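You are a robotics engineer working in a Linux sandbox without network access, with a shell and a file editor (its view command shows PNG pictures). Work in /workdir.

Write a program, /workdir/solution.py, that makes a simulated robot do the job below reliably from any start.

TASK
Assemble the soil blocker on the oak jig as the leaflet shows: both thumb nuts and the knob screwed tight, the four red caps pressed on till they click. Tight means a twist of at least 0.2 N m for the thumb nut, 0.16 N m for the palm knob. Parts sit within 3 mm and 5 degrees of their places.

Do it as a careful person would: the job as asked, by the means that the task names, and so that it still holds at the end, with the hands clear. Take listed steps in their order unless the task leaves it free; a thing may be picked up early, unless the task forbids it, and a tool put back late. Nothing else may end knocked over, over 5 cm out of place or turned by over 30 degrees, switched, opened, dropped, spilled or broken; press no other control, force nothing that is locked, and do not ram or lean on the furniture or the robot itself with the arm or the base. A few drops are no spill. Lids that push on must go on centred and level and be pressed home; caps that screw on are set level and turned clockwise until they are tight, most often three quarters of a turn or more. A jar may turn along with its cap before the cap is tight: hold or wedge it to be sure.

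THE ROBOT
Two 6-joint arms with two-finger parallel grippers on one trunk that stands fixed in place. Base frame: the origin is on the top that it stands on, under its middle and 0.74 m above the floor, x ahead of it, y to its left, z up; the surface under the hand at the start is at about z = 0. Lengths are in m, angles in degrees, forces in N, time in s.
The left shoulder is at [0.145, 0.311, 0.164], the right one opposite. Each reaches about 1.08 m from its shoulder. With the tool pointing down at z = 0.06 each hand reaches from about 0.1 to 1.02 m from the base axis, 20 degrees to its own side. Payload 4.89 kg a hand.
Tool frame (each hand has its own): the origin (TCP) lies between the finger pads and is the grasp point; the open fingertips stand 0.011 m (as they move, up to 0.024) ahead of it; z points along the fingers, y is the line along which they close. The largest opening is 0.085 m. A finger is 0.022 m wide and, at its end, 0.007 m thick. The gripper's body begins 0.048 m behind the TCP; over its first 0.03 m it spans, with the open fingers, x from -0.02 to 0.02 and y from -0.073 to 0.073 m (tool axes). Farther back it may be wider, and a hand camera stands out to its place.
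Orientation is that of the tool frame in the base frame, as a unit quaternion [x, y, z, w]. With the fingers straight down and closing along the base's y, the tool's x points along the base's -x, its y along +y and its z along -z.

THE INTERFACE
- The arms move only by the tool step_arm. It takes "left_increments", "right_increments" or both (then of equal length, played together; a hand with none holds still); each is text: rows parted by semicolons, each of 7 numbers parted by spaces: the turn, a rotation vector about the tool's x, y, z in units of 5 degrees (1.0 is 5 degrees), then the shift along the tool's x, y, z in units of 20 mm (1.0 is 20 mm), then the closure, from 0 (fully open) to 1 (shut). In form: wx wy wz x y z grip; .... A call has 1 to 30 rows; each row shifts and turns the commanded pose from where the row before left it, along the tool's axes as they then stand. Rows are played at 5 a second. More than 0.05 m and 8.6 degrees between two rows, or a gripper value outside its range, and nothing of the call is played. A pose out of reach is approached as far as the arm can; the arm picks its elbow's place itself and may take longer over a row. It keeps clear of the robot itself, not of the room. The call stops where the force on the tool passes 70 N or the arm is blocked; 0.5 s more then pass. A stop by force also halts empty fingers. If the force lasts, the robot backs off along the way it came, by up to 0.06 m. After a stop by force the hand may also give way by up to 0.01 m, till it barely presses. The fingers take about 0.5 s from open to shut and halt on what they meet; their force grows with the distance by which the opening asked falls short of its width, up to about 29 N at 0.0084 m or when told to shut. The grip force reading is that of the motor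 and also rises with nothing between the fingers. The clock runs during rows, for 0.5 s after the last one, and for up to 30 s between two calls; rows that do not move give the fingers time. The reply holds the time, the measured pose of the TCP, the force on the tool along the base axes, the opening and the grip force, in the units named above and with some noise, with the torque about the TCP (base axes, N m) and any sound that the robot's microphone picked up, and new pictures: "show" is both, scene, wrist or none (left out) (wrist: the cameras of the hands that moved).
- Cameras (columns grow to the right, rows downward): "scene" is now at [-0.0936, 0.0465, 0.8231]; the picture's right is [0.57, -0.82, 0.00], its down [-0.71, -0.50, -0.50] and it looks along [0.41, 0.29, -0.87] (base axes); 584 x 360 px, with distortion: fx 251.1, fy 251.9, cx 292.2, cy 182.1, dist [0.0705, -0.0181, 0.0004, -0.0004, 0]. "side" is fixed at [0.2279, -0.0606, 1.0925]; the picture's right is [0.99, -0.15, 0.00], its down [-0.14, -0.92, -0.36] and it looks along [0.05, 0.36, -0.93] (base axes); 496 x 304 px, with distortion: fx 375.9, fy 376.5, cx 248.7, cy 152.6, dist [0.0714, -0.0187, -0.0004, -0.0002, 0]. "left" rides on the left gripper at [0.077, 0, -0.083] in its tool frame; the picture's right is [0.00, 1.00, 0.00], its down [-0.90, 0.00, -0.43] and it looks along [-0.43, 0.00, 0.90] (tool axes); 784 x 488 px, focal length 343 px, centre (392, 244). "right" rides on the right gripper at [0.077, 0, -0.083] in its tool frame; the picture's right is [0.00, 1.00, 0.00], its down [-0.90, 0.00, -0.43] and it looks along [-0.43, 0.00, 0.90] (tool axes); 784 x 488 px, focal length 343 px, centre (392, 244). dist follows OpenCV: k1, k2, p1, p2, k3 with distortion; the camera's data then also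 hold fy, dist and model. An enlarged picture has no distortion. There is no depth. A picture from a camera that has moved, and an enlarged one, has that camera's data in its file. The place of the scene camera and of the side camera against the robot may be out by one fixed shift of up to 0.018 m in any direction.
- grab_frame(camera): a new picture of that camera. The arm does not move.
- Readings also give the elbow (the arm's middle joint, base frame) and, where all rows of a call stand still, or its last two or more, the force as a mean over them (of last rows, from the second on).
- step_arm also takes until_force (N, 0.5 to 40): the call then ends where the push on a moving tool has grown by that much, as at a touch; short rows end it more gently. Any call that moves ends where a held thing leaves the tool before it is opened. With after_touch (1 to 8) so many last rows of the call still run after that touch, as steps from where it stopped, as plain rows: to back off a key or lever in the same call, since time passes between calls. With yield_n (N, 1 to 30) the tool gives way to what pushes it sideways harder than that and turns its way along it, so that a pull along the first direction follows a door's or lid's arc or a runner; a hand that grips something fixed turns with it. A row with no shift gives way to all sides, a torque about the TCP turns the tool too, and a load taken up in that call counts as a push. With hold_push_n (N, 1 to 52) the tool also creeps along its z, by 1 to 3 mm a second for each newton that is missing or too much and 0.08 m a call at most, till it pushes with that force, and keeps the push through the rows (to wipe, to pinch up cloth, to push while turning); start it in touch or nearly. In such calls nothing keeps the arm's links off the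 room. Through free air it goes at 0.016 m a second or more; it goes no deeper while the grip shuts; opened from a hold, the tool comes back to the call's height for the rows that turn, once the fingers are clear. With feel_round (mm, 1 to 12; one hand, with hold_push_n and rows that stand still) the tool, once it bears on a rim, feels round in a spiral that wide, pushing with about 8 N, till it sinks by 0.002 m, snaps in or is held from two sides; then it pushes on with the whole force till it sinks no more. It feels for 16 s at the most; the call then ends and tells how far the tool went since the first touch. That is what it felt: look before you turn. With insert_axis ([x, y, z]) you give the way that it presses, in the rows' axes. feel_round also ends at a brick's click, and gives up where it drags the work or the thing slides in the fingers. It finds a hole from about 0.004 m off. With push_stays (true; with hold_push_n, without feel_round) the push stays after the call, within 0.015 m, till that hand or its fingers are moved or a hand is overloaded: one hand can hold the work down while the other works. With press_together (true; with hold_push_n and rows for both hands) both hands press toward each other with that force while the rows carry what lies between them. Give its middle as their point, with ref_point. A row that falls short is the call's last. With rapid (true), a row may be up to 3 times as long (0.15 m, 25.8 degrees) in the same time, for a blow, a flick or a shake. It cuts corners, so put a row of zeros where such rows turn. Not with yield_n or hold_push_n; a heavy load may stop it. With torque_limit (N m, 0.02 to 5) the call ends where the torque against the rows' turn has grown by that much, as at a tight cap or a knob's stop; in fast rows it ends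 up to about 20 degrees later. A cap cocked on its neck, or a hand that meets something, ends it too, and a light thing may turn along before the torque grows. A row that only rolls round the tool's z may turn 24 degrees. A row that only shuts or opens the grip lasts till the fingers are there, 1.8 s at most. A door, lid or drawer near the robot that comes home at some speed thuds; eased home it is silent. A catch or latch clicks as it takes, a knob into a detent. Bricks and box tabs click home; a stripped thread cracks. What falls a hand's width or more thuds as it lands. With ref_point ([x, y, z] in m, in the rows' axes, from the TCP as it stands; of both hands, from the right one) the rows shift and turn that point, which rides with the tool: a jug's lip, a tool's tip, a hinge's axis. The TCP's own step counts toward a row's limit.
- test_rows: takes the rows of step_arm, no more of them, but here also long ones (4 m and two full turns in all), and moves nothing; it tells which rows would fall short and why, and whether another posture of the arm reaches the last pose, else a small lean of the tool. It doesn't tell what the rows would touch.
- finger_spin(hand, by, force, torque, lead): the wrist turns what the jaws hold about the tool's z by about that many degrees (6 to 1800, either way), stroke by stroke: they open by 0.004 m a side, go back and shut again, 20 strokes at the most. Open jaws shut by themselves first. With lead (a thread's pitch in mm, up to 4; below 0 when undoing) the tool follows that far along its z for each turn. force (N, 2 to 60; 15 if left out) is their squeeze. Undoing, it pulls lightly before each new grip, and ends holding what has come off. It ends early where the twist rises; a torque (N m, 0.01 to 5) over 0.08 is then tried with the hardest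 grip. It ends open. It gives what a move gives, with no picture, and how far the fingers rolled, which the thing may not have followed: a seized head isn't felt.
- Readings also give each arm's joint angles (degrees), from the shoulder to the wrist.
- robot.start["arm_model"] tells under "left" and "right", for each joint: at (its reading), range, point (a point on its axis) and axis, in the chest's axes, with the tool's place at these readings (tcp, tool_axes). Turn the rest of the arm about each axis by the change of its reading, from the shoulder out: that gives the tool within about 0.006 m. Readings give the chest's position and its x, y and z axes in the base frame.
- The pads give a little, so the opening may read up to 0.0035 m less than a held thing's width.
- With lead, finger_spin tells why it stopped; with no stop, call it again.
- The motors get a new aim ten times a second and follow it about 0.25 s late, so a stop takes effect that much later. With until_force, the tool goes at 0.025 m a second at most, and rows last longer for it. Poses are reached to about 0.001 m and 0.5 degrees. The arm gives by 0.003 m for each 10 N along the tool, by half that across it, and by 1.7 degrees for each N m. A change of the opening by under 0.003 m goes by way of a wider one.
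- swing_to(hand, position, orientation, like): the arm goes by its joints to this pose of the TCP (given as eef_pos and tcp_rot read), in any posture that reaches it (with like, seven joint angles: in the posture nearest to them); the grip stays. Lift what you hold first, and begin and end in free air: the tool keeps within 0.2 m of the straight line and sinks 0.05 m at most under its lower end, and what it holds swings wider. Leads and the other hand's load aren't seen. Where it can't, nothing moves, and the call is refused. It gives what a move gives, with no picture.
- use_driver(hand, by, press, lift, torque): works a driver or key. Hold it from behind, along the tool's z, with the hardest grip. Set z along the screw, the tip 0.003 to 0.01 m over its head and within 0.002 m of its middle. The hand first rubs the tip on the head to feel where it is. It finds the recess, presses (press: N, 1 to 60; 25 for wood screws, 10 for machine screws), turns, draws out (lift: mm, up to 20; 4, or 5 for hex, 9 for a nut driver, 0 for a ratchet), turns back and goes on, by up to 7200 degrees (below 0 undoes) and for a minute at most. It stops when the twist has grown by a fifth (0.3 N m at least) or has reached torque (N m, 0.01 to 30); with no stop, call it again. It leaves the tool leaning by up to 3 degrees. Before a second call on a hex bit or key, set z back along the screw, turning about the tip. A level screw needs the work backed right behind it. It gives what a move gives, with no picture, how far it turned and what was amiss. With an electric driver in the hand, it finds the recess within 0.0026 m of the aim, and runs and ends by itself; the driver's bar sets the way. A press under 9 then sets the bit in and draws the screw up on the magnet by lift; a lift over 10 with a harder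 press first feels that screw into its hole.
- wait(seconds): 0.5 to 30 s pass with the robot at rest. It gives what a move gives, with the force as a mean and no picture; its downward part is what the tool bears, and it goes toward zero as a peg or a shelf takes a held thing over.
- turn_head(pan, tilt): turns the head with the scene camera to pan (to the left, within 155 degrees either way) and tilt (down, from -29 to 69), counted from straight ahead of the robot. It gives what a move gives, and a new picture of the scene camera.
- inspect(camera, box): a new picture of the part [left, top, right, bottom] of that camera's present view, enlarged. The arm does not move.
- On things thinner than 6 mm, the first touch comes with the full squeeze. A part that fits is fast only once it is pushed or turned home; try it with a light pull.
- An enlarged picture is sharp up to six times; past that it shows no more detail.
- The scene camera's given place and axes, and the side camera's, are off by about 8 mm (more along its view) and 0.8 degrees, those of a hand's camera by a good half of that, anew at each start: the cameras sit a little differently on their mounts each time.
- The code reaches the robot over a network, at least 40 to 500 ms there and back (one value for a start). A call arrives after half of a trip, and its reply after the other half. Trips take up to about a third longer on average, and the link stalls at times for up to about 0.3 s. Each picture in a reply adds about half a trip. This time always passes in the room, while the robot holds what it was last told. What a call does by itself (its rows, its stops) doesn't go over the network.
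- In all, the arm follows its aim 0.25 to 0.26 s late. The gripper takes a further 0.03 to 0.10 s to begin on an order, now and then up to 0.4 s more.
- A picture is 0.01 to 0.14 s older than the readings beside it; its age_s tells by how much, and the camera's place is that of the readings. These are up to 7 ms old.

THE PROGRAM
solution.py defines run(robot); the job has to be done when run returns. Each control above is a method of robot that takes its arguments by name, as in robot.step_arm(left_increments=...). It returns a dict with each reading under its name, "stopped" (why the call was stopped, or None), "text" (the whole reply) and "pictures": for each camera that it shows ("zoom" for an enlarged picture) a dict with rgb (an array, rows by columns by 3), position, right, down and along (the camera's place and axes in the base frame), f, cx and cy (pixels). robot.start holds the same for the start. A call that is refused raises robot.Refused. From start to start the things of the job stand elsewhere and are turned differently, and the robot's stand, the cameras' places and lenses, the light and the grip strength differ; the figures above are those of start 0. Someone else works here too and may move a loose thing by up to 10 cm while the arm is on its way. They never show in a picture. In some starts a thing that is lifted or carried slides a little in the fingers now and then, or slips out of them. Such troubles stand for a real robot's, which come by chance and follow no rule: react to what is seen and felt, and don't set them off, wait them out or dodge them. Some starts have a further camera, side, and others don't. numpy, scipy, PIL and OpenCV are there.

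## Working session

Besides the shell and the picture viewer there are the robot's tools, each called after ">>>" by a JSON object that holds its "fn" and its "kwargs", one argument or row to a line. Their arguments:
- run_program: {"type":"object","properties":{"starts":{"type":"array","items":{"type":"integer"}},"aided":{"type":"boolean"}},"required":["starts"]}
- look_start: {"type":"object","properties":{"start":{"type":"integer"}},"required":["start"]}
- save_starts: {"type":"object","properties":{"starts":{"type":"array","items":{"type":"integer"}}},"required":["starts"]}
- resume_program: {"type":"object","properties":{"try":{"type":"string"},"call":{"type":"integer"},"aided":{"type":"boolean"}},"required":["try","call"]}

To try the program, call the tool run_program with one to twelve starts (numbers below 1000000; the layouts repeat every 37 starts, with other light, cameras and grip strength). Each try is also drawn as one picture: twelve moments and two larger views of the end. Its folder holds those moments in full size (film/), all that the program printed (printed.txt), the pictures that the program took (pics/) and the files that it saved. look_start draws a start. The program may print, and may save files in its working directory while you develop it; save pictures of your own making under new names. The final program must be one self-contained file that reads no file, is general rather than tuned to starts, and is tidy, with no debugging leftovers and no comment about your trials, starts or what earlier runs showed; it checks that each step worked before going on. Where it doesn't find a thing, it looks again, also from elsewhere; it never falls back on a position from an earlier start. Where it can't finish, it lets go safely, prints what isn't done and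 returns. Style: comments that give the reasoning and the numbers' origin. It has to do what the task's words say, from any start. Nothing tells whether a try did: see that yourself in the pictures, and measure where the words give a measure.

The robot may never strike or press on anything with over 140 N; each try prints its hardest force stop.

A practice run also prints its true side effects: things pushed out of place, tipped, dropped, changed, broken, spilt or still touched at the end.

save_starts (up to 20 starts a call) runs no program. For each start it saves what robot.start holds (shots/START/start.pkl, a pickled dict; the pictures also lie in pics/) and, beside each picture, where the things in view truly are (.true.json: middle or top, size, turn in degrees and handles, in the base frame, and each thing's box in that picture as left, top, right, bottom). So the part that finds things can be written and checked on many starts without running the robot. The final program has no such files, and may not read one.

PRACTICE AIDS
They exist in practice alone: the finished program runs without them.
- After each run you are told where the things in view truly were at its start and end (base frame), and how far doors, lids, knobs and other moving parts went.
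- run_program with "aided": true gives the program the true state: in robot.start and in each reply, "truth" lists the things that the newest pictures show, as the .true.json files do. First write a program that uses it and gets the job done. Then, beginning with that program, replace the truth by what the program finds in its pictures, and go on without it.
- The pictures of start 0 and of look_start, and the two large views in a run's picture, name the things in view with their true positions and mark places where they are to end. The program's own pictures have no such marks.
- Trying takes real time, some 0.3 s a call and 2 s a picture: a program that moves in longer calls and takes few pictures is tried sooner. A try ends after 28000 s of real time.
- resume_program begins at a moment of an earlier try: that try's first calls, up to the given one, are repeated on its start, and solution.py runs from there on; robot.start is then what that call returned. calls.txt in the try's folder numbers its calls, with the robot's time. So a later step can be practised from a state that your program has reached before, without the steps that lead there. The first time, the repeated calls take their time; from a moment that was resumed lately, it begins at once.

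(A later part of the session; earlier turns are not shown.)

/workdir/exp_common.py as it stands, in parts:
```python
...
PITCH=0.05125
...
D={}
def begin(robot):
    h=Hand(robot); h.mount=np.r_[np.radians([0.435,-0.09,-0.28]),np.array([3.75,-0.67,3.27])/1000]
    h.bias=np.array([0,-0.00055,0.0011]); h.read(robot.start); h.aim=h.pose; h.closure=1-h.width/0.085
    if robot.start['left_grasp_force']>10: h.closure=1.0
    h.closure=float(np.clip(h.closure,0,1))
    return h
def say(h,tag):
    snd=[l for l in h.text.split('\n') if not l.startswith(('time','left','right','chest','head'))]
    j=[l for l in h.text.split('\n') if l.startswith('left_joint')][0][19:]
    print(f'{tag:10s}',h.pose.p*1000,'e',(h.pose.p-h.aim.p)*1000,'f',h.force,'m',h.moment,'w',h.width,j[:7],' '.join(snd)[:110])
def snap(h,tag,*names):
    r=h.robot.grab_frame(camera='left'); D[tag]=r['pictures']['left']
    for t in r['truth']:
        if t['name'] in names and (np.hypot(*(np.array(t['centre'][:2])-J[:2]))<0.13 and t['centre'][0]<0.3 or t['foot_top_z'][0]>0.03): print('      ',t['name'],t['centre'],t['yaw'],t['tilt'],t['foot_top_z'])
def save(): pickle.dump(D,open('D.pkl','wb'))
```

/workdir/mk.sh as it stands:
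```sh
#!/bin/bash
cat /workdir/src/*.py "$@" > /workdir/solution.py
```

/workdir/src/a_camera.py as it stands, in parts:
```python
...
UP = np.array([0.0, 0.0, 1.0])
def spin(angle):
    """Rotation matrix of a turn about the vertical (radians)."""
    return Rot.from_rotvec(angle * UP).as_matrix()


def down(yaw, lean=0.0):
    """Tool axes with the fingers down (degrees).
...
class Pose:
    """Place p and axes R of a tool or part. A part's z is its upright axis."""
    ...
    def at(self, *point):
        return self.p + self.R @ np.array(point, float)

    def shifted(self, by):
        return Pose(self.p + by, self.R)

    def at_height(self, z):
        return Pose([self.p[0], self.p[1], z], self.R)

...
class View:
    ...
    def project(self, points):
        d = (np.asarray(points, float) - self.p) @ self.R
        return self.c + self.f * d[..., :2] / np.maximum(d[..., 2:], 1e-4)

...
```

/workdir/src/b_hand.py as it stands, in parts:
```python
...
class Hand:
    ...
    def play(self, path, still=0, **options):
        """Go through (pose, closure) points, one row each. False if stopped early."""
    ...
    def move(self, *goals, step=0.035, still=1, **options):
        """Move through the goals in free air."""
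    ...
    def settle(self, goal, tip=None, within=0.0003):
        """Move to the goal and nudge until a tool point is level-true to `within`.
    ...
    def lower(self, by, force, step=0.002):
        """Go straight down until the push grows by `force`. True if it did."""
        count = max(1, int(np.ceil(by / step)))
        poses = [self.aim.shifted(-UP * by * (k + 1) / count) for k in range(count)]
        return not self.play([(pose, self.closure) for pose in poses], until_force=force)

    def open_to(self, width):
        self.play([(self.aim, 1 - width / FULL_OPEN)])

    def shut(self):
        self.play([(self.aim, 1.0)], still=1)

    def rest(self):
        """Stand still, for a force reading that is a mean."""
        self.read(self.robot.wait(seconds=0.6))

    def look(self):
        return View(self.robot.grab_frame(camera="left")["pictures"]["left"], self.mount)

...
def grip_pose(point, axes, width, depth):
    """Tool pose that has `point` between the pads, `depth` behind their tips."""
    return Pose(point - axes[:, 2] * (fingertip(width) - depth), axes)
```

```bash
cd /workdir; cat exp_common.py; echo ------; cat e1.py; echo ------; cat dev.py; echo -----; cat showD.py; echo -----; cat fit1.py; echo ----; cat lib1.py
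```

```text
import pickle,json
np.set_printoptions(suppress=True,precision=2,linewidth=170)
PITCH=0.05125
J=np.array([0.2630,0.4694,0])
D={}
def begin(robot):
    h=Hand(robot); h.mount=np.r_[np.radians([0.435,-0.09,-0.28]),np.array([3.75,-0.67,3.27])/1000]
    h.bias=np.array([0,-0.00055,0.0011]); h.read(robot.start); h.aim=h.pose; h.closure=1-h.width/0.085
    if robot.start['left_grasp_force']>10: h.closure=1.0
    h.closure=float(np.clip(h.closure,0,1))
    return h
def say(h,tag):
    snd=[l for l in h.text.split('\n') if not l.startswith(('time','left','right','chest','head'))]
    j=[l for l in h.text.split('\n') if l.startswith('left_joint')][0][19:]
    print(f'{tag:10s}',h.pose.p*1000,'e',(h.pose.p-h.aim.p)*1000,'f',h.force,'m',h.moment,'w',h.width,j[:7],' '.join(snd)[:110])
def snap(h,tag,*names):
    r=h.robot.grab_frame(camera='left'); D[tag]=r['pictures']['left']
    for t in r['truth']:
        if t['name'] in names and (np.hypot(*(np.array(t['centre'][:2])-J[:2]))<0.13 and t['centre'][0]<0.3 or t['foot_top_z'][0]>0.03): print('      ',t['name'],t['centre'],t['yaw'],t['tilt'],t['foot_top_z'])
def save(): pickle.dump(D,open('D.pkl','wb'))
------
def run(robot):
    h=begin(robot)
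    robot.step_arm(right_increments=';'.join(['0 0 0 0.5 -2 0 0']*7))
    g=grip_pose(np.array([0.4940,0.5324,0.060]),down(-89,18),0.054,0.016)
    h.move(g.at_height(0.22)); snap(h,'m_hover'); h.settle(g.at_height(0.13)); h.move(g,step=0.02); h.shut(); say(h,'shut'); snap(h,'m_grip')
    h.move(g.shifted(UP*0.10),step=0.02); say(h,'lift'); snap(h,'m_lift','four-cell mould')
    t=grip_pose(J+[0,0,0.060+0.0165],down(-90,18),0.054,0.016)
    h.move(t.shifted(UP*0.083),step=0.02); h.settle(t.shifted(UP*0.06)); say(h,'over'); snap(h,'m_over','four-cell mould')
    h.lower(0.066,6,0.004); say(h,'down'); snap(h,'m_down','four-cell mould')
    h.open_to(0.085); h.move(h.aim.at_height(0.22)); snap(h,'m_done','four-cell mould')
    for k,(a,b) in enumerate([(-1,1),(-1,-1),(1,1),(1,-1)]):
        E=np.array([0.5283,0.31825,0.133])+spin(np.radians(-10))@[0.04*(a+1),0.04*(b-1),0]
        g=grip_pose(E,down(80,25),0.008,0.016)
        h.move(h.aim.at_height(0.27),g.at_height(0.27)); h.open_to(0.04); snap(h,f'e{k}_hover'); h.settle(g.at_height(0.19))
        h.move(g,step=0.02); snap(h,f'e{k}_at'); h.shut(); say(h,'shut'); snap(h,f'e{k}_grip')
        h.move(g.at_height(0.30),step=0.02); say(h,'lift'); snap(h,f'e{k}_lift')
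        t=grip_pose(J+[0,(1.5-k)*PITCH,0.133+0.051],down(0,25),0.008,0.016)
        h.move(h.aim.at_height(0.35),t.at_height(0.35),step=0.025); h.settle(t.shifted(UP*0.042)); say(h,'over'); snap(h,f'e{k}_over','ejector')
        h.lower(0.048,4,0.003); say(h,'down'); snap(h,f'e{k}_down')
        h.open_to(0.03); h.move(h.aim.at_height(0.27)); snap(h,f'e{k}_done','ejector')
    save()
------
import glob,pickle,json,time,os,sys
for _f in sorted(glob.glob('/workdir/src/*.py')):
    exec(compile(open(_f).read(),_f,'exec'))
np.set_printoptions(suppress=True,precision=2,linewidth=170)
def truth(s):
    T={}
    for f in glob.glob(f'/workdir/shots/{s}/pics/*.true.json'):
        for t in json.load(open(f))['things']: T[(t['name'],tuple(t['centre']))]=t
    return list(T.values())
def tile(ims,cols,out='/workdir/v/m1.png',w=None):
    ims=[np.clip(i,0,255).astype(np.uint8) for i in ims]
    ims=[np.dstack([i]*3) if i.ndim==2 else i for i in ims]
    if w: ims=[cv2.resize(i,(w,i.shape[0]*w//i.shape[1]),interpolation=cv2.INTER_AREA) for i in ims]
    H=max(i.shape[0] for i in ims);W=max(i.shape[1] for i in ims)
    M=np.zeros((-(-len(ims)//cols)*H,cols*W,3),np.uint8)
    for k,i in enumerate(ims):
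        r,c=divmod(k,cols);M[r*H:r*H+i.shape[0],c*W:c*W+i.shape[1]]=i
    cv2.imwrite(out,M[...,::-1])
-----
import pickle,sys,cv2,numpy as np
D=pickle.load(open(sys.argv[1],'rb')); cols=int(sys.argv[2]); w=int(sys.argv[3])
idx=[int(a) if a.isdigit() else a for a in sys.argv[4:]] or (list(D) if isinstance(D,dict) else range(len(D)))
ims=[]
for i in idx:
    im=cv2.resize(D[i]['rgb'][...,::-1],(w,w*488//784),interpolation=cv2.INTER_AREA); cv2.putText(im,str(i),(4,18),0,0.6,(255,255,0),2); ims.append(im)
while len(ims)%cols: ims.append(ims[0]*0)
cv2.imwrite('/workdir/v/m1.png',np.vstack([np.hstack(ims[i:i+cols]) for i in range(0,len(ims),cols)]))
-----
from lib1 import *
from scipy.ndimage import gaussian_filter1d
def seg(a,b,step=0.002,trim=0.0008,n=None):
    a=np.array(a,float);b=np.array(b,float);L=np.linalg.norm(b-a);t=(b-a)/L
    s=np.linspace(trim,L-trim,n or max(2,int(round(L/step))))
    return np.c_[a+s[:,None]*t,np.tile(t,(len(s),1))]
def rect(x,y,z,w,h,n=(8,8),trim=0.0015):
    c=[(x-w/2,y-h/2,z),(x+w/2,y-h/2,z),(x+w/2,y+h/2,z),(x-w/2,y+h/2,z)]
    return np.vstack([seg(c[i],c[(i+1)%4],trim=trim,n=n[i%2]) for i in range(4)])
def circ(x,y,z,r,n=16):
    a=np.arange(n)*2*np.pi/n
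    return np.c_[x+r*np.cos(a),y+r*np.sin(a),np.full(n,z),-np.sin(a),np.cos(a),np.zeros(n)]
def place(E,x,y,yaw):
    R=Rot.from_euler('z',yaw).as_matrix(); return np.c_[E[:,:3]@R.T+[x,y,0],E[:,3:]@R.T]
def search(cam,E,rng,ridge=None):
    q=cam.proj(E[:,:3]); t=cam.proj(E[:,:3]+1e-4*E[:,3:])-q; t/=np.linalg.norm(t,axis=1,keepdims=True); n=np.c_[-t[:,1],t[:,0]]
    px=cam.f/np.median((E[:,:3]-cam.p)@cam.R[:,2]); r=max(rng*px,2.0)
    s=np.arange(-np.ceil(r)-4,np.ceil(r)+4.01,0.5); img=cam.rgb.astype(np.float32)
    prof=0
    for k in (-2,0,2):
        g=(q[:,None]+k*t[:,None]+s[None,:,None]*n[:,None]).astype(np.float32)
        prof=prof+cv2.remap(img,g[...,0],g[...,1],cv2.INTER_LINEAR)/3
    if ridge: G=-gaussian_filter1d(prof.mean(2),max(2,ridge*px),axis=1,order=2)*10
    else: G=np.linalg.norm(gaussian_filter1d(prof,2,axis=1,order=1),axis=2)
    W=G*np.exp(-0.5*(s/r)**2)*(abs(s)<=r)
    pk=np.zeros_like(G,bool); pk[:,1:-1]=(G[:,1:-1]>=G[:,:-2])&(G[:,1:-1]>G[:,2:])
    W=W*pk; k=W.argmax(1).clip(1,len(s)-2); i=np.arange(len(k))
    a,b,c=G[i,k-1],G[i,k],G[i,k+1]; d=s[k]+0.25*(a-c)/np.minimum(a-2*b+c,-1e-9)
    H,Wd=img.shape[:2]
    ok=(W[i,k]>0.7)&(q[:,0]>4)&(q[:,0]<Wd-5)&(q[:,1]>4)&(q[:,1]<H-5)
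    return q+d[:,None]*n,n,ok,px
from scipy.optimize import least_squares
def fit(model,x,cams,ranges=(0.003,0.0015,0.0008,0.0005),ridge=None):
    x=np.array(x,float); x0=x.copy()
    for rng in ranges:
        S=[search(c,model(x,c),rng,ridge) for c in cams]
        def res(x): return np.concatenate([((c.proj(model(x,c)[:,:3])-q)*n).sum(1)[ok]/np.sqrt(px)/30 for c,(q,n,ok,px) in zip(cams,S)]+[(x-x0)*5])
        o=least_squares(res,x,loss='cauchy',f_scale=max(0.3,rng*300),x_scale=1e-3); x=o.x
    return x,np.median(abs(o.fun)),len(o.fun)
def overlay(model,x,cams,out,cols=2,w=600):
    ims=[]
    for c in cams:
        im=cv2.resize(c.rgb[...,::-1],None,fx=2,fy=2,interpolation=cv2.INTER_CUBIC)
        for q in c.proj(model(x,c)[:,:3]):
            if abs(q).max()<5000: cv2.circle(im,tuple(np.round((q*2+.5)*8).astype(int)),20,(255,0,255),-1,cv2.LINE_AA,3)
        ims.append(cv2.resize(im,(w,w*488//784),interpolation=cv2.INTER_AREA))
    while len(ims)%cols: ims.append(ims[0]*0)
    cv2.imwrite(out,np.vstack([np.hstack(ims[i:i+cols]) for i in range(0,len(ims),cols)]))
----
import numpy as np, cv2, json, pickle
from scipy.spatial.transform import Rotation as Rot
def down(yaw, pitch=0.0):
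    return Rot.from_euler('z', yaw, degrees=True) * Rot.from_quat([0,1,0,0]) * Rot.from_euler('y', pitch, degrees=True)
class Cam:
    def __init__(s,pic,x=np.zeros(6)):
        R=np.array([pic['right'],pic['down'],pic['along']]).T
        U,_,V=np.linalg.svd(R); R=U@V
        s.p=np.array(pic['position'])+R@x[3:6]; s.R=R@Rot.from_rotvec(x[:3]).as_matrix()
        s.f=pic['f']; s.c=np.array([pic['cx'],pic['cy']])-0.5; s.rgb=pic['rgb']
    def proj(s,P):
        d=(np.asarray(P,float)-s.p)@s.R
        return s.c+s.f*d[...,:2]/d[...,2:]
    def ray(s,uv):
        n=(np.asarray(uv,float)-s.c)/s.f
        d=np.concatenate([n,np.ones(n.shape[:-1]+(1,))],-1)@s.R.T
        return d/np.linalg.norm(d,axis=-1,keepdims=True)
    def at(s,uv,z):
        d=s.ray(uv); return s.p+d*(z-s.p[2])/d[...,2:]
    def plane(s,o,ex,ey,w,h,res):
        u=(np.arange(int(w/res))+.5)*res-w/2; v=h/2-(np.arange(int(h/res))+.5)*res
        P=np.array(o)+u[None,:,None]*np.array(ex)+v[:,None,None]*np.array(ey)
        q=s.proj(P).astype(np.float32)
        return cv2.remap(s.rgb,q[...,0],q[...,1],cv2.INTER_CUBIC)
class Arm:
    def __init__(s, robot, side):
        s.robot, s.side = robot, side
        s.take(robot.start); s.sync(); s.grip = 0.0 if s.w>0.08 else 1.0
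    def sync(s): s.cp,s.cR=s.p.copy(),s.R
    def take(s, r):
        s.r = r
        s.p = np.array(r[s.side+'_eef_pos']); s.R = Rot.from_quat(r[s.side+'_tcp_rot'])
        s.f = np.array(r[s.side+'_contact_force']); s.w = r[s.side+'_width']
        return r
    def go(s, p=None, R=None, step=0.04, turn=8.0, grip=None, n=None, still=0, quiet=False, **kw):
        R = s.cR if R is None else R
        p = s.cp if p is None else np.array(p, float)
        rv = (s.cR.inv()*R).as_rotvec()
        n = n or max(1, int(np.ceil(max(np.linalg.norm(p-s.cp)/step, np.degrees(np.linalg.norm(rv))/turn))))
        rows=[]; Rk = s.cR
        if grip is not None: s.grip=grip
        for k in range(n):
            rows.append(list(np.degrees(rv)/n/5)+list(Rk.inv().apply((p-s.cp)/n)/0.02)+[s.grip])
            Rk = Rk*Rot.from_rotvec(rv/n)
        rows+=[[0]*6+[s.grip]]*still
        s.cp,s.cR=p,R
        for i in range(0,len(rows),30):
            t = '; '.join(' '.join('%.5f'%v for v in r) for r in rows[i:i+30])
            r=s.take(s.robot.step_arm(**{s.side+'_increments':t}, **kw))
            if r['stopped']: s.sync(); break
        if np.linalg.norm(s.p-s.cp)>0.01: s.sync()
        if not quiet: print(s.side[0],'go',np.round(p,4),'err',np.round((s.p-p)*1000,1),np.round(np.degrees((R.inv()*s.R).as_rotvec()),1),'f',s.f,'m',r[s.side+'_moment'],'w',s.w,r[s.side+'_grasp_force'],r['stopped'] or '', r.get('sound',''))
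        return r
    def aim(s,T,yaw,pitch,dist,up=12):
        """camera at dist from T, T seen `up` degrees above the optical axis"""
        R=down(yaw,pitch); a=np.radians(25.5-up)
        return np.array(T)-R.apply(np.array([-np.sin(a),0,np.cos(a)])*dist+[0.077,0,-0.083]),R
    def shot(s):
        return s.robot.grab_frame(camera=s.side)['pictures'][s.side]
    def zoom(s,pic,T,width,x=np.zeros(6)):
        c=Cam(pic,x); uv=c.proj(T); w=max(131,min(784,c.f*width/((np.array(T)-c.p)@c.R[:,2]))); h=w*488/784
        u=np.clip(uv[0],w/2,784-w/2); v=np.clip(uv[1],h/2,488-h/2)
        return s.robot.inspect(camera=s.side,box=[int(u-w/2),int(v-h/2),int(u+w/2),int(v+h/2)])['pictures']['zoom']
X0=np.r_[np.radians([0.439,-0.115,-0.269]),np.array([3.89,-0.57,3.19])/1000]
```

View /workdir/start0/pics/000_left.png

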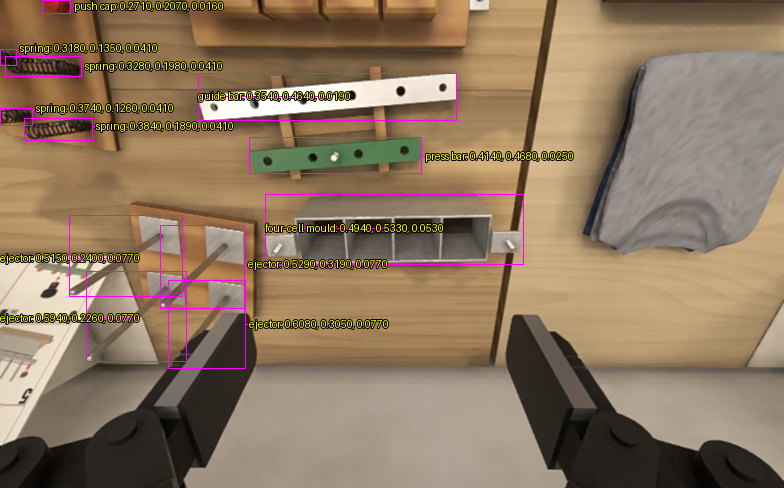

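View /workdir/start0/pics/000_scene.png

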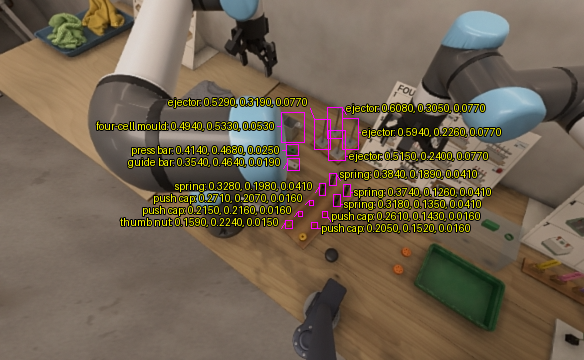

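```bash
cd /workdir; cat >> exp_common.py <<'EOF'
def zoom(h,tag,P,r=0.04):
    P=np.atleast_2d(P); v=h.look(); 
    pts=np.concatenate([P+d for d in r*np.r_[np.eye(3),-np.eye(3)]])
    px=v.project(pts); low,high=px.min(0),px.max(0); size=np.array([784,488.]); half=size/2*np.clip(((high-low)/size).max(),1/6,1)
    mid=np.clip((low+high)/2,half,size-half)
    D[tag]=h.robot.inspect(camera='left',box=[int(v) for v in (*(mid-half),*(mid+half))])['pictures']['zoom']; D[tag]['tool']=(h.pose.p,h.pose.R)
EOF
cat > e3.py <<'EOF'
def run(robot):
    h=begin(robot)
    robot.step_arm(right_increments=';'.join(['0 0 0 0.5 -2 0 0']*7))
    g=grip_pose(np.array([0.4940,0.5324,0.070]),down(-89,10),0.054,0.016)
    h.move(g.at_height(0.22)); snap(h,'m_hover'); h.settle(g.at_height(0.13)); h.settle(g); h.shut(); say(h,'shut'); snap(h,'m_grip')
    h.move(g.shifted(UP*0.10),step=0.02); say(h,'lift'); snap(h,'m_lift','four-cell mould')
    t=grip_pose(J+[0,0,0.070+0.020],down(-90,10),0.054,0.016)
    h.move(t.shifted(UP*0.08),step=0.02); h.settle(t.shifted(UP*0.06)); say(h,'over'); snap(h,'m_over','four-cell mould')
    h.lower(0.066,6,0.004); say(h,'down'); snap(h,'m_down','four-cell mould')
    h.open_to(0.085); h.move(h.aim.at_height(0.22)); snap(h,'m_done','four-cell mould')
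    for k,(a,b) in enumerate([(-1,1),(-1,-1),(1,1),(1,-1)]):
        E=np.array([0.5283,0.31825,0.133])+spin(np.radians(-10))@[0.04*(a+1),0.04*(b-1),0]
        g=grip_pose(E,down(80,25),0.008,0.016)
        h.move(h.aim.at_height(0.27),g.at_height(0.27)); h.open_to(0.04); snap(h,f'e{k}_hover'); h.settle(g.at_height(0.19))
        h.settle(g); zoom(h,f'e{k}_at',[E,E-UP*0.115]); h.shut(); say(h,'shut'); zoom(h,f'e{k}_grip',[E,E-UP*0.115])
        h.move(g.at_height(0.30),step=0.02); say(h,'lift')
        t=grip_pose(J+[0,(1.5-k)*PITCH,0.133+0.052],down(0,25),0.008,0.016)
        h.move(h.aim.at_height(0.35),t.at_height(0.35),step=0.025); h.settle(t.shifted(UP*0.042)); say(h,'over'); snap(h,f'e{k}_over','ejector'); zoom(h,f'e{k}_overz',J+[0,(1.5-k)*PITCH,0.105])
        h.lower(0.048,4,0.003); say(h,'down'); 
        if h.pose.p[2]>t.p[2]+0.005: print('NOT SEATED'); break
        h.open_to(0.03); h.move(h.aim.at_height(0.27)); snap(h,f'e{k}_done','ejector')
    save()
EOF
./mk.sh exp_common.py e3.py
```

```text
(no output)
```

>>> {"fn": "run_program", "kwargs": {
  "starts": [0],
  "aided": true
}}

```text
start 0: the program ran to its end; ended at 275 s after 213 calls; force stops 0; side effects: none; picture: runs/012_start0/film.png
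truly, at the start (base frame, m): four-cell mould middle [0.494, 0.533, 0.053], turned -89.0 degrees; guide bar middle [0.354, 0.464, 0.019], turned -85.0 degrees; press bar middle [0.414, 0.468, 0.025], turned -85.0 degrees; ejector middle [0.529, 0.319, 0.077], turned -100.0 degrees; spring middle [0.328, 0.198, 0.041], turned 81.0 degrees; ejector middle [0.608, 0.305, 0.077], turned -100.0 degrees; spring middle [0.318, 0.135, 0.041], turned 81.0 degrees; ejector middle [0.515, 0.24, 0.077], turned -100.0 degrees; spring middle [0.384, 0.189, 0.041], turned 81.0 degrees; ejector middle [0.594, 0.226, 0.077], turned -100.0 degrees; spring middle [0.374, 0.126, 0.041], turned 81.0 degrees; push cap middle [0.215, 0.216, 0.016], turned 81.0 degrees; push cap middle [0.205, 0.152, 0.016], turned 81.0 degrees; push cap middle [0.271, 0.207, 0.016], turned 81.0 degrees; push cap middle [0.261, 0.143, 0.016], turned 81.0 degrees; thumb nut middle [0.159, 0.224, 0.015], turned 81.0 degrees
truly, at the end (base frame, m): four-cell mould middle [0.263, 0.469, 0.073], turned -90.0 degrees; guide bar middle [0.354, 0.464, 0.019], turned -85.0 degrees; press bar middle [0.414, 0.468, 0.025], turned -85.0 degrees; ejector middle [0.264, 0.547, 0.129], turned -180.0 degrees; spring middle [0.328, 0.198, 0.041], turned 81.0 degrees; ejector middle [0.264, 0.445, 0.129], turned -180.0 degrees; spring middle [0.318, 0.135, 0.041], turned 81.0 degrees; ejector middle [0.264, 0.496, 0.129], turned 180.0 degrees; spring middle [0.384, 0.189, 0.041], turned 81.0 degrees; ejector middle [0.264, 0.392, 0.129], turned -180.0 degrees; spring middle [0.374, 0.126, 0.041], turned 81.0 degrees; push cap middle [0.215, 0.216, 0.016], turned 81.0 degrees; push cap middle [0.205, 0.152, 0.016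], turned 81.0 degrees; push cap middle [0.271, 0.207, 0.016], turned 81.0 degrees; push cap middle [0.261, 0.143, 0.016], turned 81.0 degrees; thumb nut middle [0.159, 0.224, 0.015], turned 81.0 degrees
234.5 ] e [ 2.1  -0.2  -0.26] f [ 0.5  0.6 -1.2] m [ 0.01  0.   -0.02] w 0.0079 [-38.8, 
       ejector [0.264, 0.547, 0.129] -180.0 0 [0.058, 0.2]
       ejector [0.264, 0.496, 0.17] -180.0 1 [0.099, 0.242]
down       [267.3  494.95 193.1 ] e [ 1.9  -0.6   0.04] f [-0.1  0.   0.9] m [-0.02  0.    0.01] w 0.0079 [-38.5, stopped in row 16 (left hand): the force on the tool changed by as much as was asked; the commanded pose now l
       ejector [0.264, 0.547, 0.129] -180.0 0 [0.058, 0.2]
       ejector [0.264, 0.496, 0.129] 180.0 0 [0.058, 0.2]
shut       [606.8  307.45 140.6 ] e [-0.68  0.42  0.23] f [-0.4  0.   0.7] m [0.01 0.01 0.  ] w 0.0078 [-12.6, 
lift       [607.   309.65 300.6 ] e [0. 0. 0.] f [-0.7 -0.4 -0.6] m [-0.03  0.02  0.01] w 0.0078 [-13.0, 
over       [266.9  443.75 235.1 ] e [-0.16 -0.69 -0.05] f [ 0.  -0.3 -1.1] m [ 0.05  0.04 -0.01] w 0.0078 [-30.1, 
       ejector [0.264, 0.547, 0.129] -180.0 0 [0.058, 0.2]
       ejector [0.264, 0.445, 0.172] -180.0 0 [0.1, 0.243]
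       ejector [0.264, 0.496, 0.129] 180.0 0 [0.058, 0.2]
down       [267.2  444.35 192.8 ] e [ 0.14 -0.09 -0.05] f [ 0.  -0.3 -0.4] m [ 0.    0.03 -0.01] w 0.0078 [-30.3, stopped in row 16 (left hand): the force on the tool changed by as much as was asked; the commanded pose now l
       ejector [0.264, 0.547, 0.129] -180.0 0 [0.058, 0.2]
       ejector [0.264, 0.445, 0.129] -180.0 0 [0.058, 0.2]
       ejector [0.264, 0.496, 0.129] 180.0 0 [0.058, 0.2]
shut       [593.5  229.25 141.  ] e [-0.28 -0.73 -0.27] f [-0.3 -0.3  0.8] m [-0.01  0.01  0.  ] w 0.0078 [-4.6,  
lift       [593.4  229.85 300.1 ] e [-0.41  0.75  0.1 ] f [ 0.2 -1.2 -1.8] m [ 0.   -0.03 -0.02] w 0.0078 [-4.7,  
over       [266.7  392.25 234.3 ] e [ 0.65  0.86 -0.33] f [-0.5 -0.1 -1.1] m [ 0.    0.   -0.01] w 0.0078 [-20.7, 
       ejector [0.264, 0.547, 0.129] -180.0 0 [0.058, 0.2]
       ejector [0.264, 0.445, 0.129] -180.0 0 [0.058, 0.2]
       ejector [0.264, 0.496, 0.129] 180.0 0 [0.058, 0.2]
       ejector [0.263, 0.393, 0.171] -180.0 0 [0.1, 0.242]
down       [267.7  391.45 192.6 ] e [ 1.65  0.06 -0.03] f [-0.3  0.1  0.2] m [-0.01  0.01  0.03] w 0.0078 [-20.5, stopped in row 16 (left hand): the force on the tool changed by as much as was asked; the commanded pose now l
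       ejector [0.264, 0.547, 0.129] -180.0 0 [0.058, 0.2]
       ejector [0.264, 0.445, 0.129] -180.0 0 [0.058, 0.2]
       ejector [0.264, 0.496, 0.129] 180.0 0 [0.058, 0.2]
       ejector [0.264, 0.392, 0.129] -180.0 0 [0.058, 0.2]
```

```bash
cd /workdir; tail -4 runs/012_start0/calls.txt | cut -c1-150; python3 showD.py runs/012_start0/D.pkl 3 520 m_over e0_at e0_grip e0_over e1_overz e3_done
```

```text
210 271.6 s step_arm
211 272.9 s step_arm
212 274.9 s step_arm
213 275.1 s grab_frame
```

View /workdir/v/m1.png

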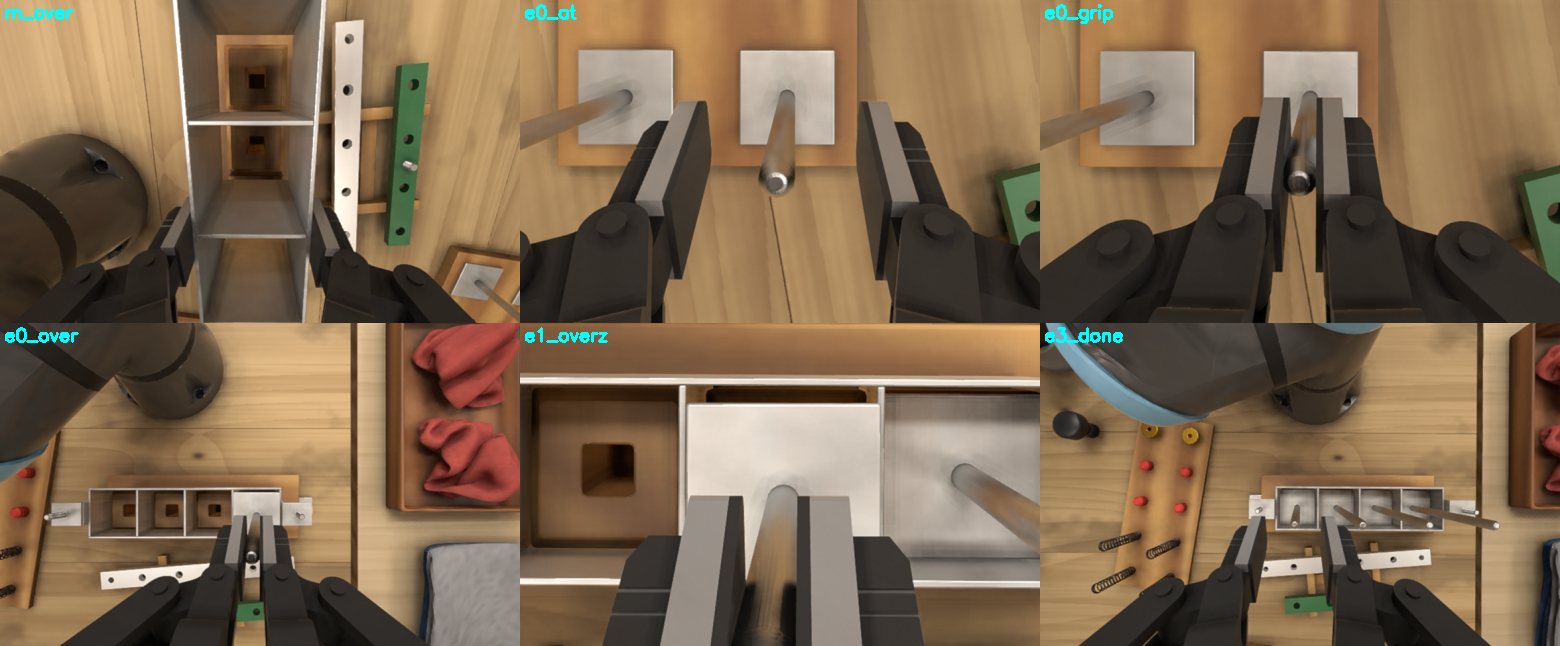

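```bash
cd /workdir; cat > e4.py <<'EOF'
def run(robot):
    h=begin(robot)
    B=Pose([0.3544,0.4631,0.019],spin(np.radians(94.9)))
    g=grip_pose(B.at(-PITCH,0,0),down(94.9,0),0.024,0.004)
    h.move(h.aim.at_height(0.28),g.at_height(0.28)); h.open_to(0.034); h.settle(g.at_height(0.10)); snap(h,'g_hover'); h.settle(g); say(h,'at'); snap(h,'g_at')
    h.rest(); say(h,'rest'); h.shut(); say(h,'shut'); snap(h,'g_grip')
    h.move(g.shifted(UP*0.03),step=0.01); h.rest(); say(h,'lift'); snap(h,'g_lift','guide bar')
    h.move(g.at_height(0.24),step=0.02); say(h,'lift'); snap(h,'g_lift2','guide bar')
    t=grip_pose(J+[0.0005,-PITCH,0.110],down(90,0),0.024,0.004)
    h.move(t.at_height(0.24),step=0.02); h.settle(t.at_height(0.232)); h.rest(); say(h,'over'); snap(h,'g_over','guide bar'); zoom(h,'g_overz',[J+[0,0,0.21],J+[0,0.13,0.21]],0.02)
    save()
EOF
./mk.sh exp_common.py e4.py
```

```text
(no output)
```

>>> {"fn": "resume_program", "kwargs": {
  "try": "012_start0",
  "call": 212,
  "aided": true
}}

```text
start 0: the program ran to its end; ended at 321 s after 42 calls; force stops 0; side effects: sb bridge is still touched; picture: runs/013_start0/film.png
truly, at the start (base frame, m): four-cell mould middle [0.494, 0.533, 0.053], turned -89.0 degrees; guide bar middle [0.354, 0.464, 0.019], turned -85.0 degrees; press bar middle [0.414, 0.468, 0.025], turned -85.0 degrees; ejector middle [0.529, 0.319, 0.077], turned -100.0 degrees; spring middle [0.328, 0.198, 0.041], turned 81.0 degrees; ejector middle [0.608, 0.305, 0.077], turned -100.0 degrees; spring middle [0.318, 0.135, 0.041], turned 81.0 degrees; ejector middle [0.515, 0.24, 0.077], turned -100.0 degrees; spring middle [0.384, 0.189, 0.041], turned 81.0 degrees; ejector middle [0.594, 0.226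, 0.077], turned -100.0 degrees; spring middle [0.374, 0.126, 0.041], turned 81.0 degrees; push cap middle [0.215, 0.216, 0.016], turned 81.0 degrees; push cap middle [0.205, 0.152, 0.016], turned 81.0 degrees; push cap middle [0.271, 0.207, 0.016], turned 81.0 degrees; push cap middle [0.261, 0.143, 0.016], turned 81.0 degrees; thumb nut middle [0.159, 0.224, 0.015], turned 81.0 degrees
truly, at the end (base frame, m): four-cell mould middle [0.263, 0.47, 0.073], turned -90.0 degrees; guide bar middle [0.264, 0.471, 0.211], turned -90.0 degrees; press bar middle [0.414, 0.468, 0.025], turned -86.0 degrees; ejector middle [0.264, 0.547, 0.129], turned -180.0 degrees; spring middle [0.328, 0.198, 0.041], turned 81.0 degrees; ejector middle [0.264, 0.445, 0.129], turned 180.0 degrees; spring middle [0.318, 0.135, 0.041], turned 81.0 degrees; ejector middle [0.264, 0.496, 0.129], turned 180.0 degrees; spring middle [0.384, 0.189, 0.041], turned 81.0 degrees; ejector middle [0.264, 0.392, 0.129], turned -180.0 degrees; spring middle [0.374, 0.126, 0.041], turned 81.0 degrees; push cap middle [0.215, 0.216, 0.016], turned 81.0 degrees; push cap middle [0.205, 0.152, 0.016], turned 81.0 degrees; push cap middle [0.271, 0.207, 0.016], turned 81.0 degrees; push cap middle [0.261, 0.143, 0.016], turned 81.0 degrees; thumb nut middle [0.159, 0.224, 0.015], turned 81.0 degrees
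at         [358.7  411.75  38.2 ] e [-0.25 -0.06 -1.17] f [0.7 0.7 0.7] m [-0.01  0.   -0.01] w 0.034 [-24.9, 
rest       [358.8  411.85  38.2 ] e [-0.15  0.04 -1.17] f [ 0.5 -0.7  0.4] m [-0.03 -0.02  0.04] w 0.034 [-24.9, 
shut       [359.6  412.15  39.1 ] e [ 0.65  0.34 -0.27] f [-0.5  0.6  2.7] m [ 0.04 -0.04 -0.03] w 0.0239 [-24.9, 
lift       [360.1  411.15  68.4 ] e [ 1.32 -0.89 -0.75] f [-0.2  0.9 -1.7] m [-0.1  -0.03  0.01] w 0.0239 [-24.9, 
       guide bar [0.355, 0.463, 0.048] -85.0 0 [0.043, 0.053]
lift       [361.4  412.45 238.3 ] e [0. 0. 0.] f [ 0.6 -0.4 -1.2] m [-0.11  0.    0.01] w 0.0239 [-24.9, 
       guide bar [0.357, 0.464, 0.218] -85.0 0 [0.212, 0.223]
over       [264.1  418.95 231.3 ] e [-0.1  -0.25  0.07] f [-0.1 -1.4 -0.6] m [-0.08  0.03 -0.01] w 0.0239 [-41.0, 
       guide bar [0.264, 0.471, 0.211] -90.0 0 [0.205, 0.217]
```

```bash
cd /workdir; tail -2 runs/013_start0/calls.txt | cut -c1-150; python3 showD.py runs/013_start0/D.pkl 3 520 g_hover g_at g_grip g_lift g_over g_overz
```

```text
253 319.9 s grab_frame
254 320.3 s inspect
```

View /workdir/v/m1.png

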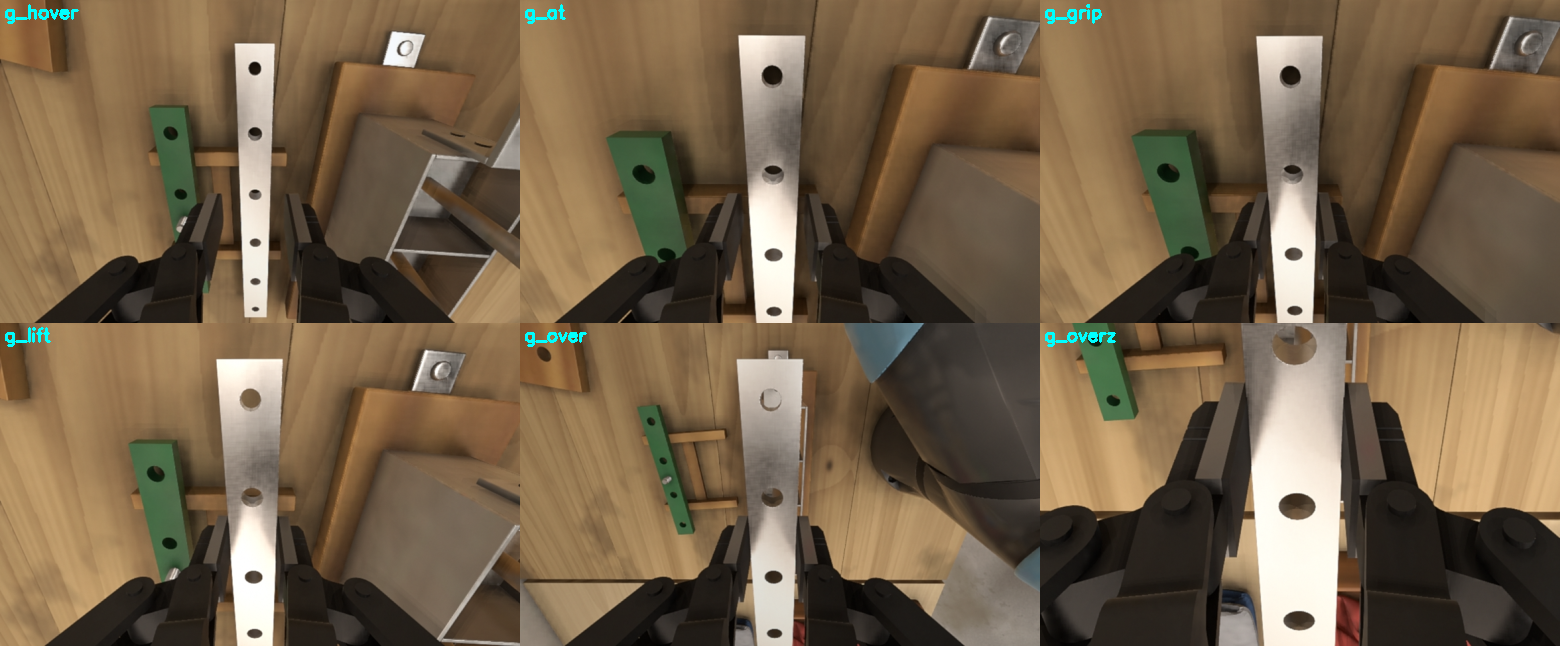

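```bash
cd /workdir; cat > e5.py <<'EOF'
def run(robot):
    h=begin(robot)
    t=grip_pose(J+[0.0003,-PITCH-0.0012,0.110],down(90,0),0.024,0.004)
    h.settle(t.at_height(0.232)); say(h,'over')
    for z in (0.215,0.19,0.16,0.148,0.125):
        hit=h.lower(h.aim.p[2]-z,5,0.004); say(h,'down')
        if hit: break
        h.settle(t.at_height(z))
    snap(h,'g_down','guide bar')
    if h.pose.p[2]<0.133:
        h.open_to(0.034); h.move(h.aim.at_height(0.24),step=0.015); say(h,'up'); snap(h,'g_done','guide bar')
        h.move(Pose([0.30,0.47,0.27],down(0,25))); snap(h,'g_done2','guide bar')
        h.move(Pose([0.27,0.30,0.27],down(0,25)),Pose([0.20,0.2,0.16],down(0,25))); snap(h,'n_look'); print([ (t['name'],t['centre']) for t in robot.grab_frame(camera='left')['truth'] if 'nut' in t['name'] or 'knob' in t['name']])
        h.rest()
    save()
EOF
./mk.sh exp_common.py e5.py
```

```text
(no output)
```

>>> {"fn": "resume_program", "kwargs": {
  "try": "013_start0",
  "call": 251,
  "aided": true
}}

```text
start 0: the program ran to its end; ended at 399 s after 70 calls; force stops 0; side effects: none; picture: runs/014_start0/film.png
truly, at the start (base frame, m): four-cell mould middle [0.494, 0.533, 0.053], turned -89.0 degrees; guide bar middle [0.354, 0.464, 0.019], turned -85.0 degrees; press bar middle [0.414, 0.468, 0.025], turned -85.0 degrees; ejector middle [0.529, 0.319, 0.077], turned -100.0 degrees; spring middle [0.328, 0.198, 0.041], turned 81.0 degrees; ejector middle [0.608, 0.305, 0.077], turned -100.0 degrees; spring middle [0.318, 0.135, 0.041], turned 81.0 degrees; ejector middle [0.515, 0.24, 0.077], turned -100.0 degrees; spring middle [0.384, 0.189, 0.041], turned 81.0 degrees; ejector middle [0.594, 0.226, 0.077], turned -100.0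 degrees; spring middle [0.374, 0.126, 0.041], turned 81.0 degrees; push cap middle [0.215, 0.216, 0.016], turned 81.0 degrees; push cap middle [0.205, 0.152, 0.016], turned 81.0 degrees; push cap middle [0.271, 0.207, 0.016], turned 81.0 degrees; push cap middle [0.261, 0.143, 0.016], turned 81.0 degrees; thumb nut middle [0.159, 0.224, 0.015], turned 81.0 degrees
truly, at the end (base frame, m): four-cell mould middle [0.263, 0.47, 0.073], turned -90.0 degrees; guide bar middle [0.264, 0.47, 0.11], turned -90.0 degrees; press bar middle [0.413, 0.468, 0.025], turned -85.0 degrees; ejector middle [0.263, 0.546, 0.129], turned 179.0 degrees; spring middle [0.328, 0.198, 0.041], turned 81.0 degrees; ejector middle [0.263, 0.444, 0.129], turned 180.0 degrees; spring middle [0.318, 0.135, 0.041], turned 81.0 degrees; ejector middle [0.263, 0.495, 0.129], turned 179.0 degrees; spring middle [0.384, 0.189, 0.041], turned 81.0 degrees; ejector middle [0.263, 0.393, 0.129], turned -180.0 degrees; spring middle [0.374, 0.126, 0.041], turned 81.0 degrees; push cap middle [0.215, 0.216, 0.016], turned 81.0 degrees; push cap middle [0.205, 0.152, 0.016], turned 81.0 degrees; push cap middle [0.271, 0.207, 0.016], turned 81.0 degrees; push cap middle [0.261, 0.143, 0.016], turned 81.0 degrees; thumb nut middle [0.159, 0.224, 0.015], turned 81.0 degrees
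over       [263.1  416.75 232.2 ] e [-1.21 -0.54  0.35] f [ 0.   0.8 -1.8] m [-0.07 -0.01 -0.02] w 0.024 [-41.2, 
down       [263.   416.45 214.  ] e [-1.31 -0.84 -1.  ] f [-0.7 -0.1 -1. ] m [-0.07  0.    0.03] w 0.024 [-41.0, 
down       [263.3  416.95 189.2 ] e [-1.12 -0.21 -0.8 ] f [ 0.7  0.8 -1.9] m [-0.09  0.03 -0.02] w 0.024 [-40.2, 
down       [262.4  416.85 160.5 ] e [-1.74 -0.87  0.5 ] f [ 1.9  1.1 -1.2] m [-0.03  0.    0.  ] w 0.024 [-40.6, 
down       [263.2  416.05 147.9 ] e [-1.71 -1.04 -0.1 ] f [-0.3 -0.1 -1.9] m [-0.11 -0.02 -0.03] w 0.024 [-40.2, 
down       [263.8  417.65 130.1 ] e [-1.04  0.28  0.09] f [-1.1 -0.6  2.4] m [-0.18  0.02 -0.14] w 0.024 [-40.3, stopped in row 6 (left hand): the force on the tool changed by as much as was asked; the commanded pose now li
       guide bar [0.264, 0.47, 0.11] -90.0 0 [0.105, 0.115]
up         [262.8  417.15 240.1 ] e [0. 0. 0.] f [ 0.  -0.2  0.8] m [ 0.    0.01 -0.01] w 0.0346 [-40.4, 
       guide bar [0.264, 0.47, 0.11] -90.0 0 [0.105, 0.115]
       guide bar [0.264, 0.47, 0.11] -90.0 0 [0.105, 0.115]
[('thumb nut', [0.159, 0.224, 0.015])]
```

```bash
cd /workdir; tail -2 runs/014_start0/calls.txt | cut -c1-150; cat > e6.py <<'EOF'
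def nutgrip(foot,yaw): return grip_pose(foot+UP*0.0176,down(yaw,45),0.025,0.011)
def run(robot):
    h=begin(robot)
    N=np.array([0.159,0.2245,0.008])
    g=nutgrip(N,-24)
    h.move(g.at_height(0.12)); h.open_to(0.04); h.settle(g.shifted(UP*0.03)); zoom(h,'n_hover',N,0.03); h.settle(g); say(h,'at'); zoom(h,'n_at',N,0.03)
    h.shut(); say(h,'shut'); zoom(h,'n_grip',N,0.03)
    h.move(g.shifted(UP*0.03),step=0.01); h.move(g.at_height(0.27))
    S=J+[0.0003,0.120,0.125]
    t=nutgrip(S,20)
    h.move(Pose([0.30,0.35,0.27],down(0,45)),t.at_height(0.27)); h.settle(t.shifted(UP*0.006)); say(h,'over'); snap(h,'n_over','thumb nut'); zoom(h,'n_overz',S,0.025)
    h.lower(0.018,3,0.002); say(h,'down'); print((h.pose.p-t.p)*1000); snap(h,'n_down','thumb nut');zoom(h,'n_downz',S,0.025)
    h.rest()
    save()
EOF
./mk.sh exp_common.py e6.py
```

```text
320 396.9 s grab_frame
321 398.4 s wait
```

>>> {"fn": "resume_program", "kwargs": {
  "try": "014_start0",
  "call": 321,
  "aided": true
}}

```text
start 0: the program ran to its end; ended at 442 s after 39 calls; force stops 0; side effects: sb nut0 is still touched; picture: runs/015_start0/film.png
truly, at the start (base frame, m): four-cell mould middle [0.494, 0.533, 0.053], turned -89.0 degrees; guide bar middle [0.354, 0.464, 0.019], turned -85.0 degrees; press bar middle [0.414, 0.468, 0.025], turned -85.0 degrees; ejector middle [0.529, 0.319, 0.077], turned -100.0 degrees; spring middle [0.328, 0.198, 0.041], turned 81.0 degrees; ejector middle [0.608, 0.305, 0.077], turned -100.0 degrees; spring middle [0.318, 0.135, 0.041], turned 81.0 degrees; ejector middle [0.515, 0.24, 0.077], turned -100.0 degrees; spring middle [0.384, 0.189, 0.041], turned 81.0 degrees; ejector middle [0.594, 0.226, 0.077], turned -100.0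 degrees; spring middle [0.374, 0.126, 0.041], turned 81.0 degrees; push cap middle [0.215, 0.216, 0.016], turned 81.0 degrees; push cap middle [0.205, 0.152, 0.016], turned 81.0 degrees; push cap middle [0.271, 0.207, 0.016], turned 81.0 degrees; push cap middle [0.261, 0.143, 0.016], turned 81.0 degrees; thumb nut middle [0.159, 0.224, 0.015], turned 81.0 degrees
truly, at the end (base frame, m): four-cell mould middle [0.263, 0.469, 0.073], turned -90.0 degrees; guide bar middle [0.264, 0.469, 0.11], turned -90.0 degrees; press bar middle [0.413, 0.468, 0.025], turned -85.0 degrees; ejector middle [0.263, 0.546, 0.129], turned 180.0 degrees; spring middle [0.328, 0.198, 0.041], turned 81.0 degrees; ejector middle [0.263, 0.444, 0.129], turned 179.0 degrees; spring middle [0.318, 0.135, 0.041], turned 81.0 degrees; ejector middle [0.263, 0.495, 0.129], turned 179.0 degrees; spring middle [0.384, 0.189, 0.041], turned 81.0 degrees; ejector middle [0.263, 0.392, 0.129], turned -180.0 degrees; spring middle [0.374, 0.126, 0.041], turned 81.0 degrees; push cap middle [0.215, 0.216, 0.016], turned 81.0 degrees; push cap middle [0.205, 0.152, 0.016], turned 81.0 degrees; push cap middle [0.271, 0.207, 0.016], turned 81.0 degrees; push cap middle [0.261, 0.143, 0.016], turned 81.0 degrees; thumb nut middle [0.263, 0.589, 0.128], turned 134.0 degrees
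at         [167.4  220.45  35.  ] e [ 0.18 -1.41  0.49] f [-0.7 -0.3 -0.3] m [0.01 0.02 0.01] w 0.0403 [24.6,  
shut       [166.7  220.95  34.3 ] e [-0.52 -0.91 -0.21] f [-0.4  0.6  0.6] m [-0.03  0.    0.03] w 0.0245 [24.8,  
over       [271.8  592.55 157.8 ] e [-0.41 -0.03 -0.17] f [-0.1  0.4  0. ] m [-0.01  0.01  0.  ] w 0.0245 [-49.6, 
       thumb nut [0.263, 0.59, 0.139] 134.0 1 [0.131, 0.146]
down       [272.1  591.95 147.2 ] e [-0.11 -0.63  0.03] f [ 0.   0.1 -0.3] m [-0.03  0.   -0.01] w 0.0239 [-49.5, stopped in row 8 (left hand): the force on the tool changed by as much as was asked; the commanded pose now li
[ 0.1  -0.62 -4.66]
       thumb nut [0.263, 0.589, 0.128] 134.0 0 [0.121, 0.135]
```

```bash
cd /workdir; tail -1 runs/015_start0/calls.txt | cut -c1-150; python3 showD.py runs/015_start0/D.pkl 3 520 n_hover n_at n_grip n_over n_overz n_downz; cat > e7.py <<'EOF'
def run(robot):
    h=begin(robot)
    S=J+[0.0003,0.1197,0]
    def about(pose,deg,dz=0): 
        R=spin(np.radians(deg)); return Pose(S+R@(pose.p-S)+UP*dz,R@pose.R)
    start=h.aim
    for k in range(14):
        h.play([(about(start,-32*t),1.0) for t in (0.1,0.3,0.5,0.7,0.9,1)],still=2)
        tq=h.moment[2]+np.cross(h.pose.p-S,h.force)[2]
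        say(h,f's{k} {tq:.2f}')
        if k%3==0: snap(h,f's{k}','thumb nut')
        if abs(tq)>0.25: break
        c=1-0.033/0.085
        h.play([(h.aim,c)]+[(about(start,-32*(1-t)),c) for t in (0.1,0.3,0.5,0.7,0.9,1)]+[(start,c),(start,1.0)])
    h.rest()
    save()
EOF
./mk.sh exp_common.py e7.py
```

```text
360 442.1 s wait
```

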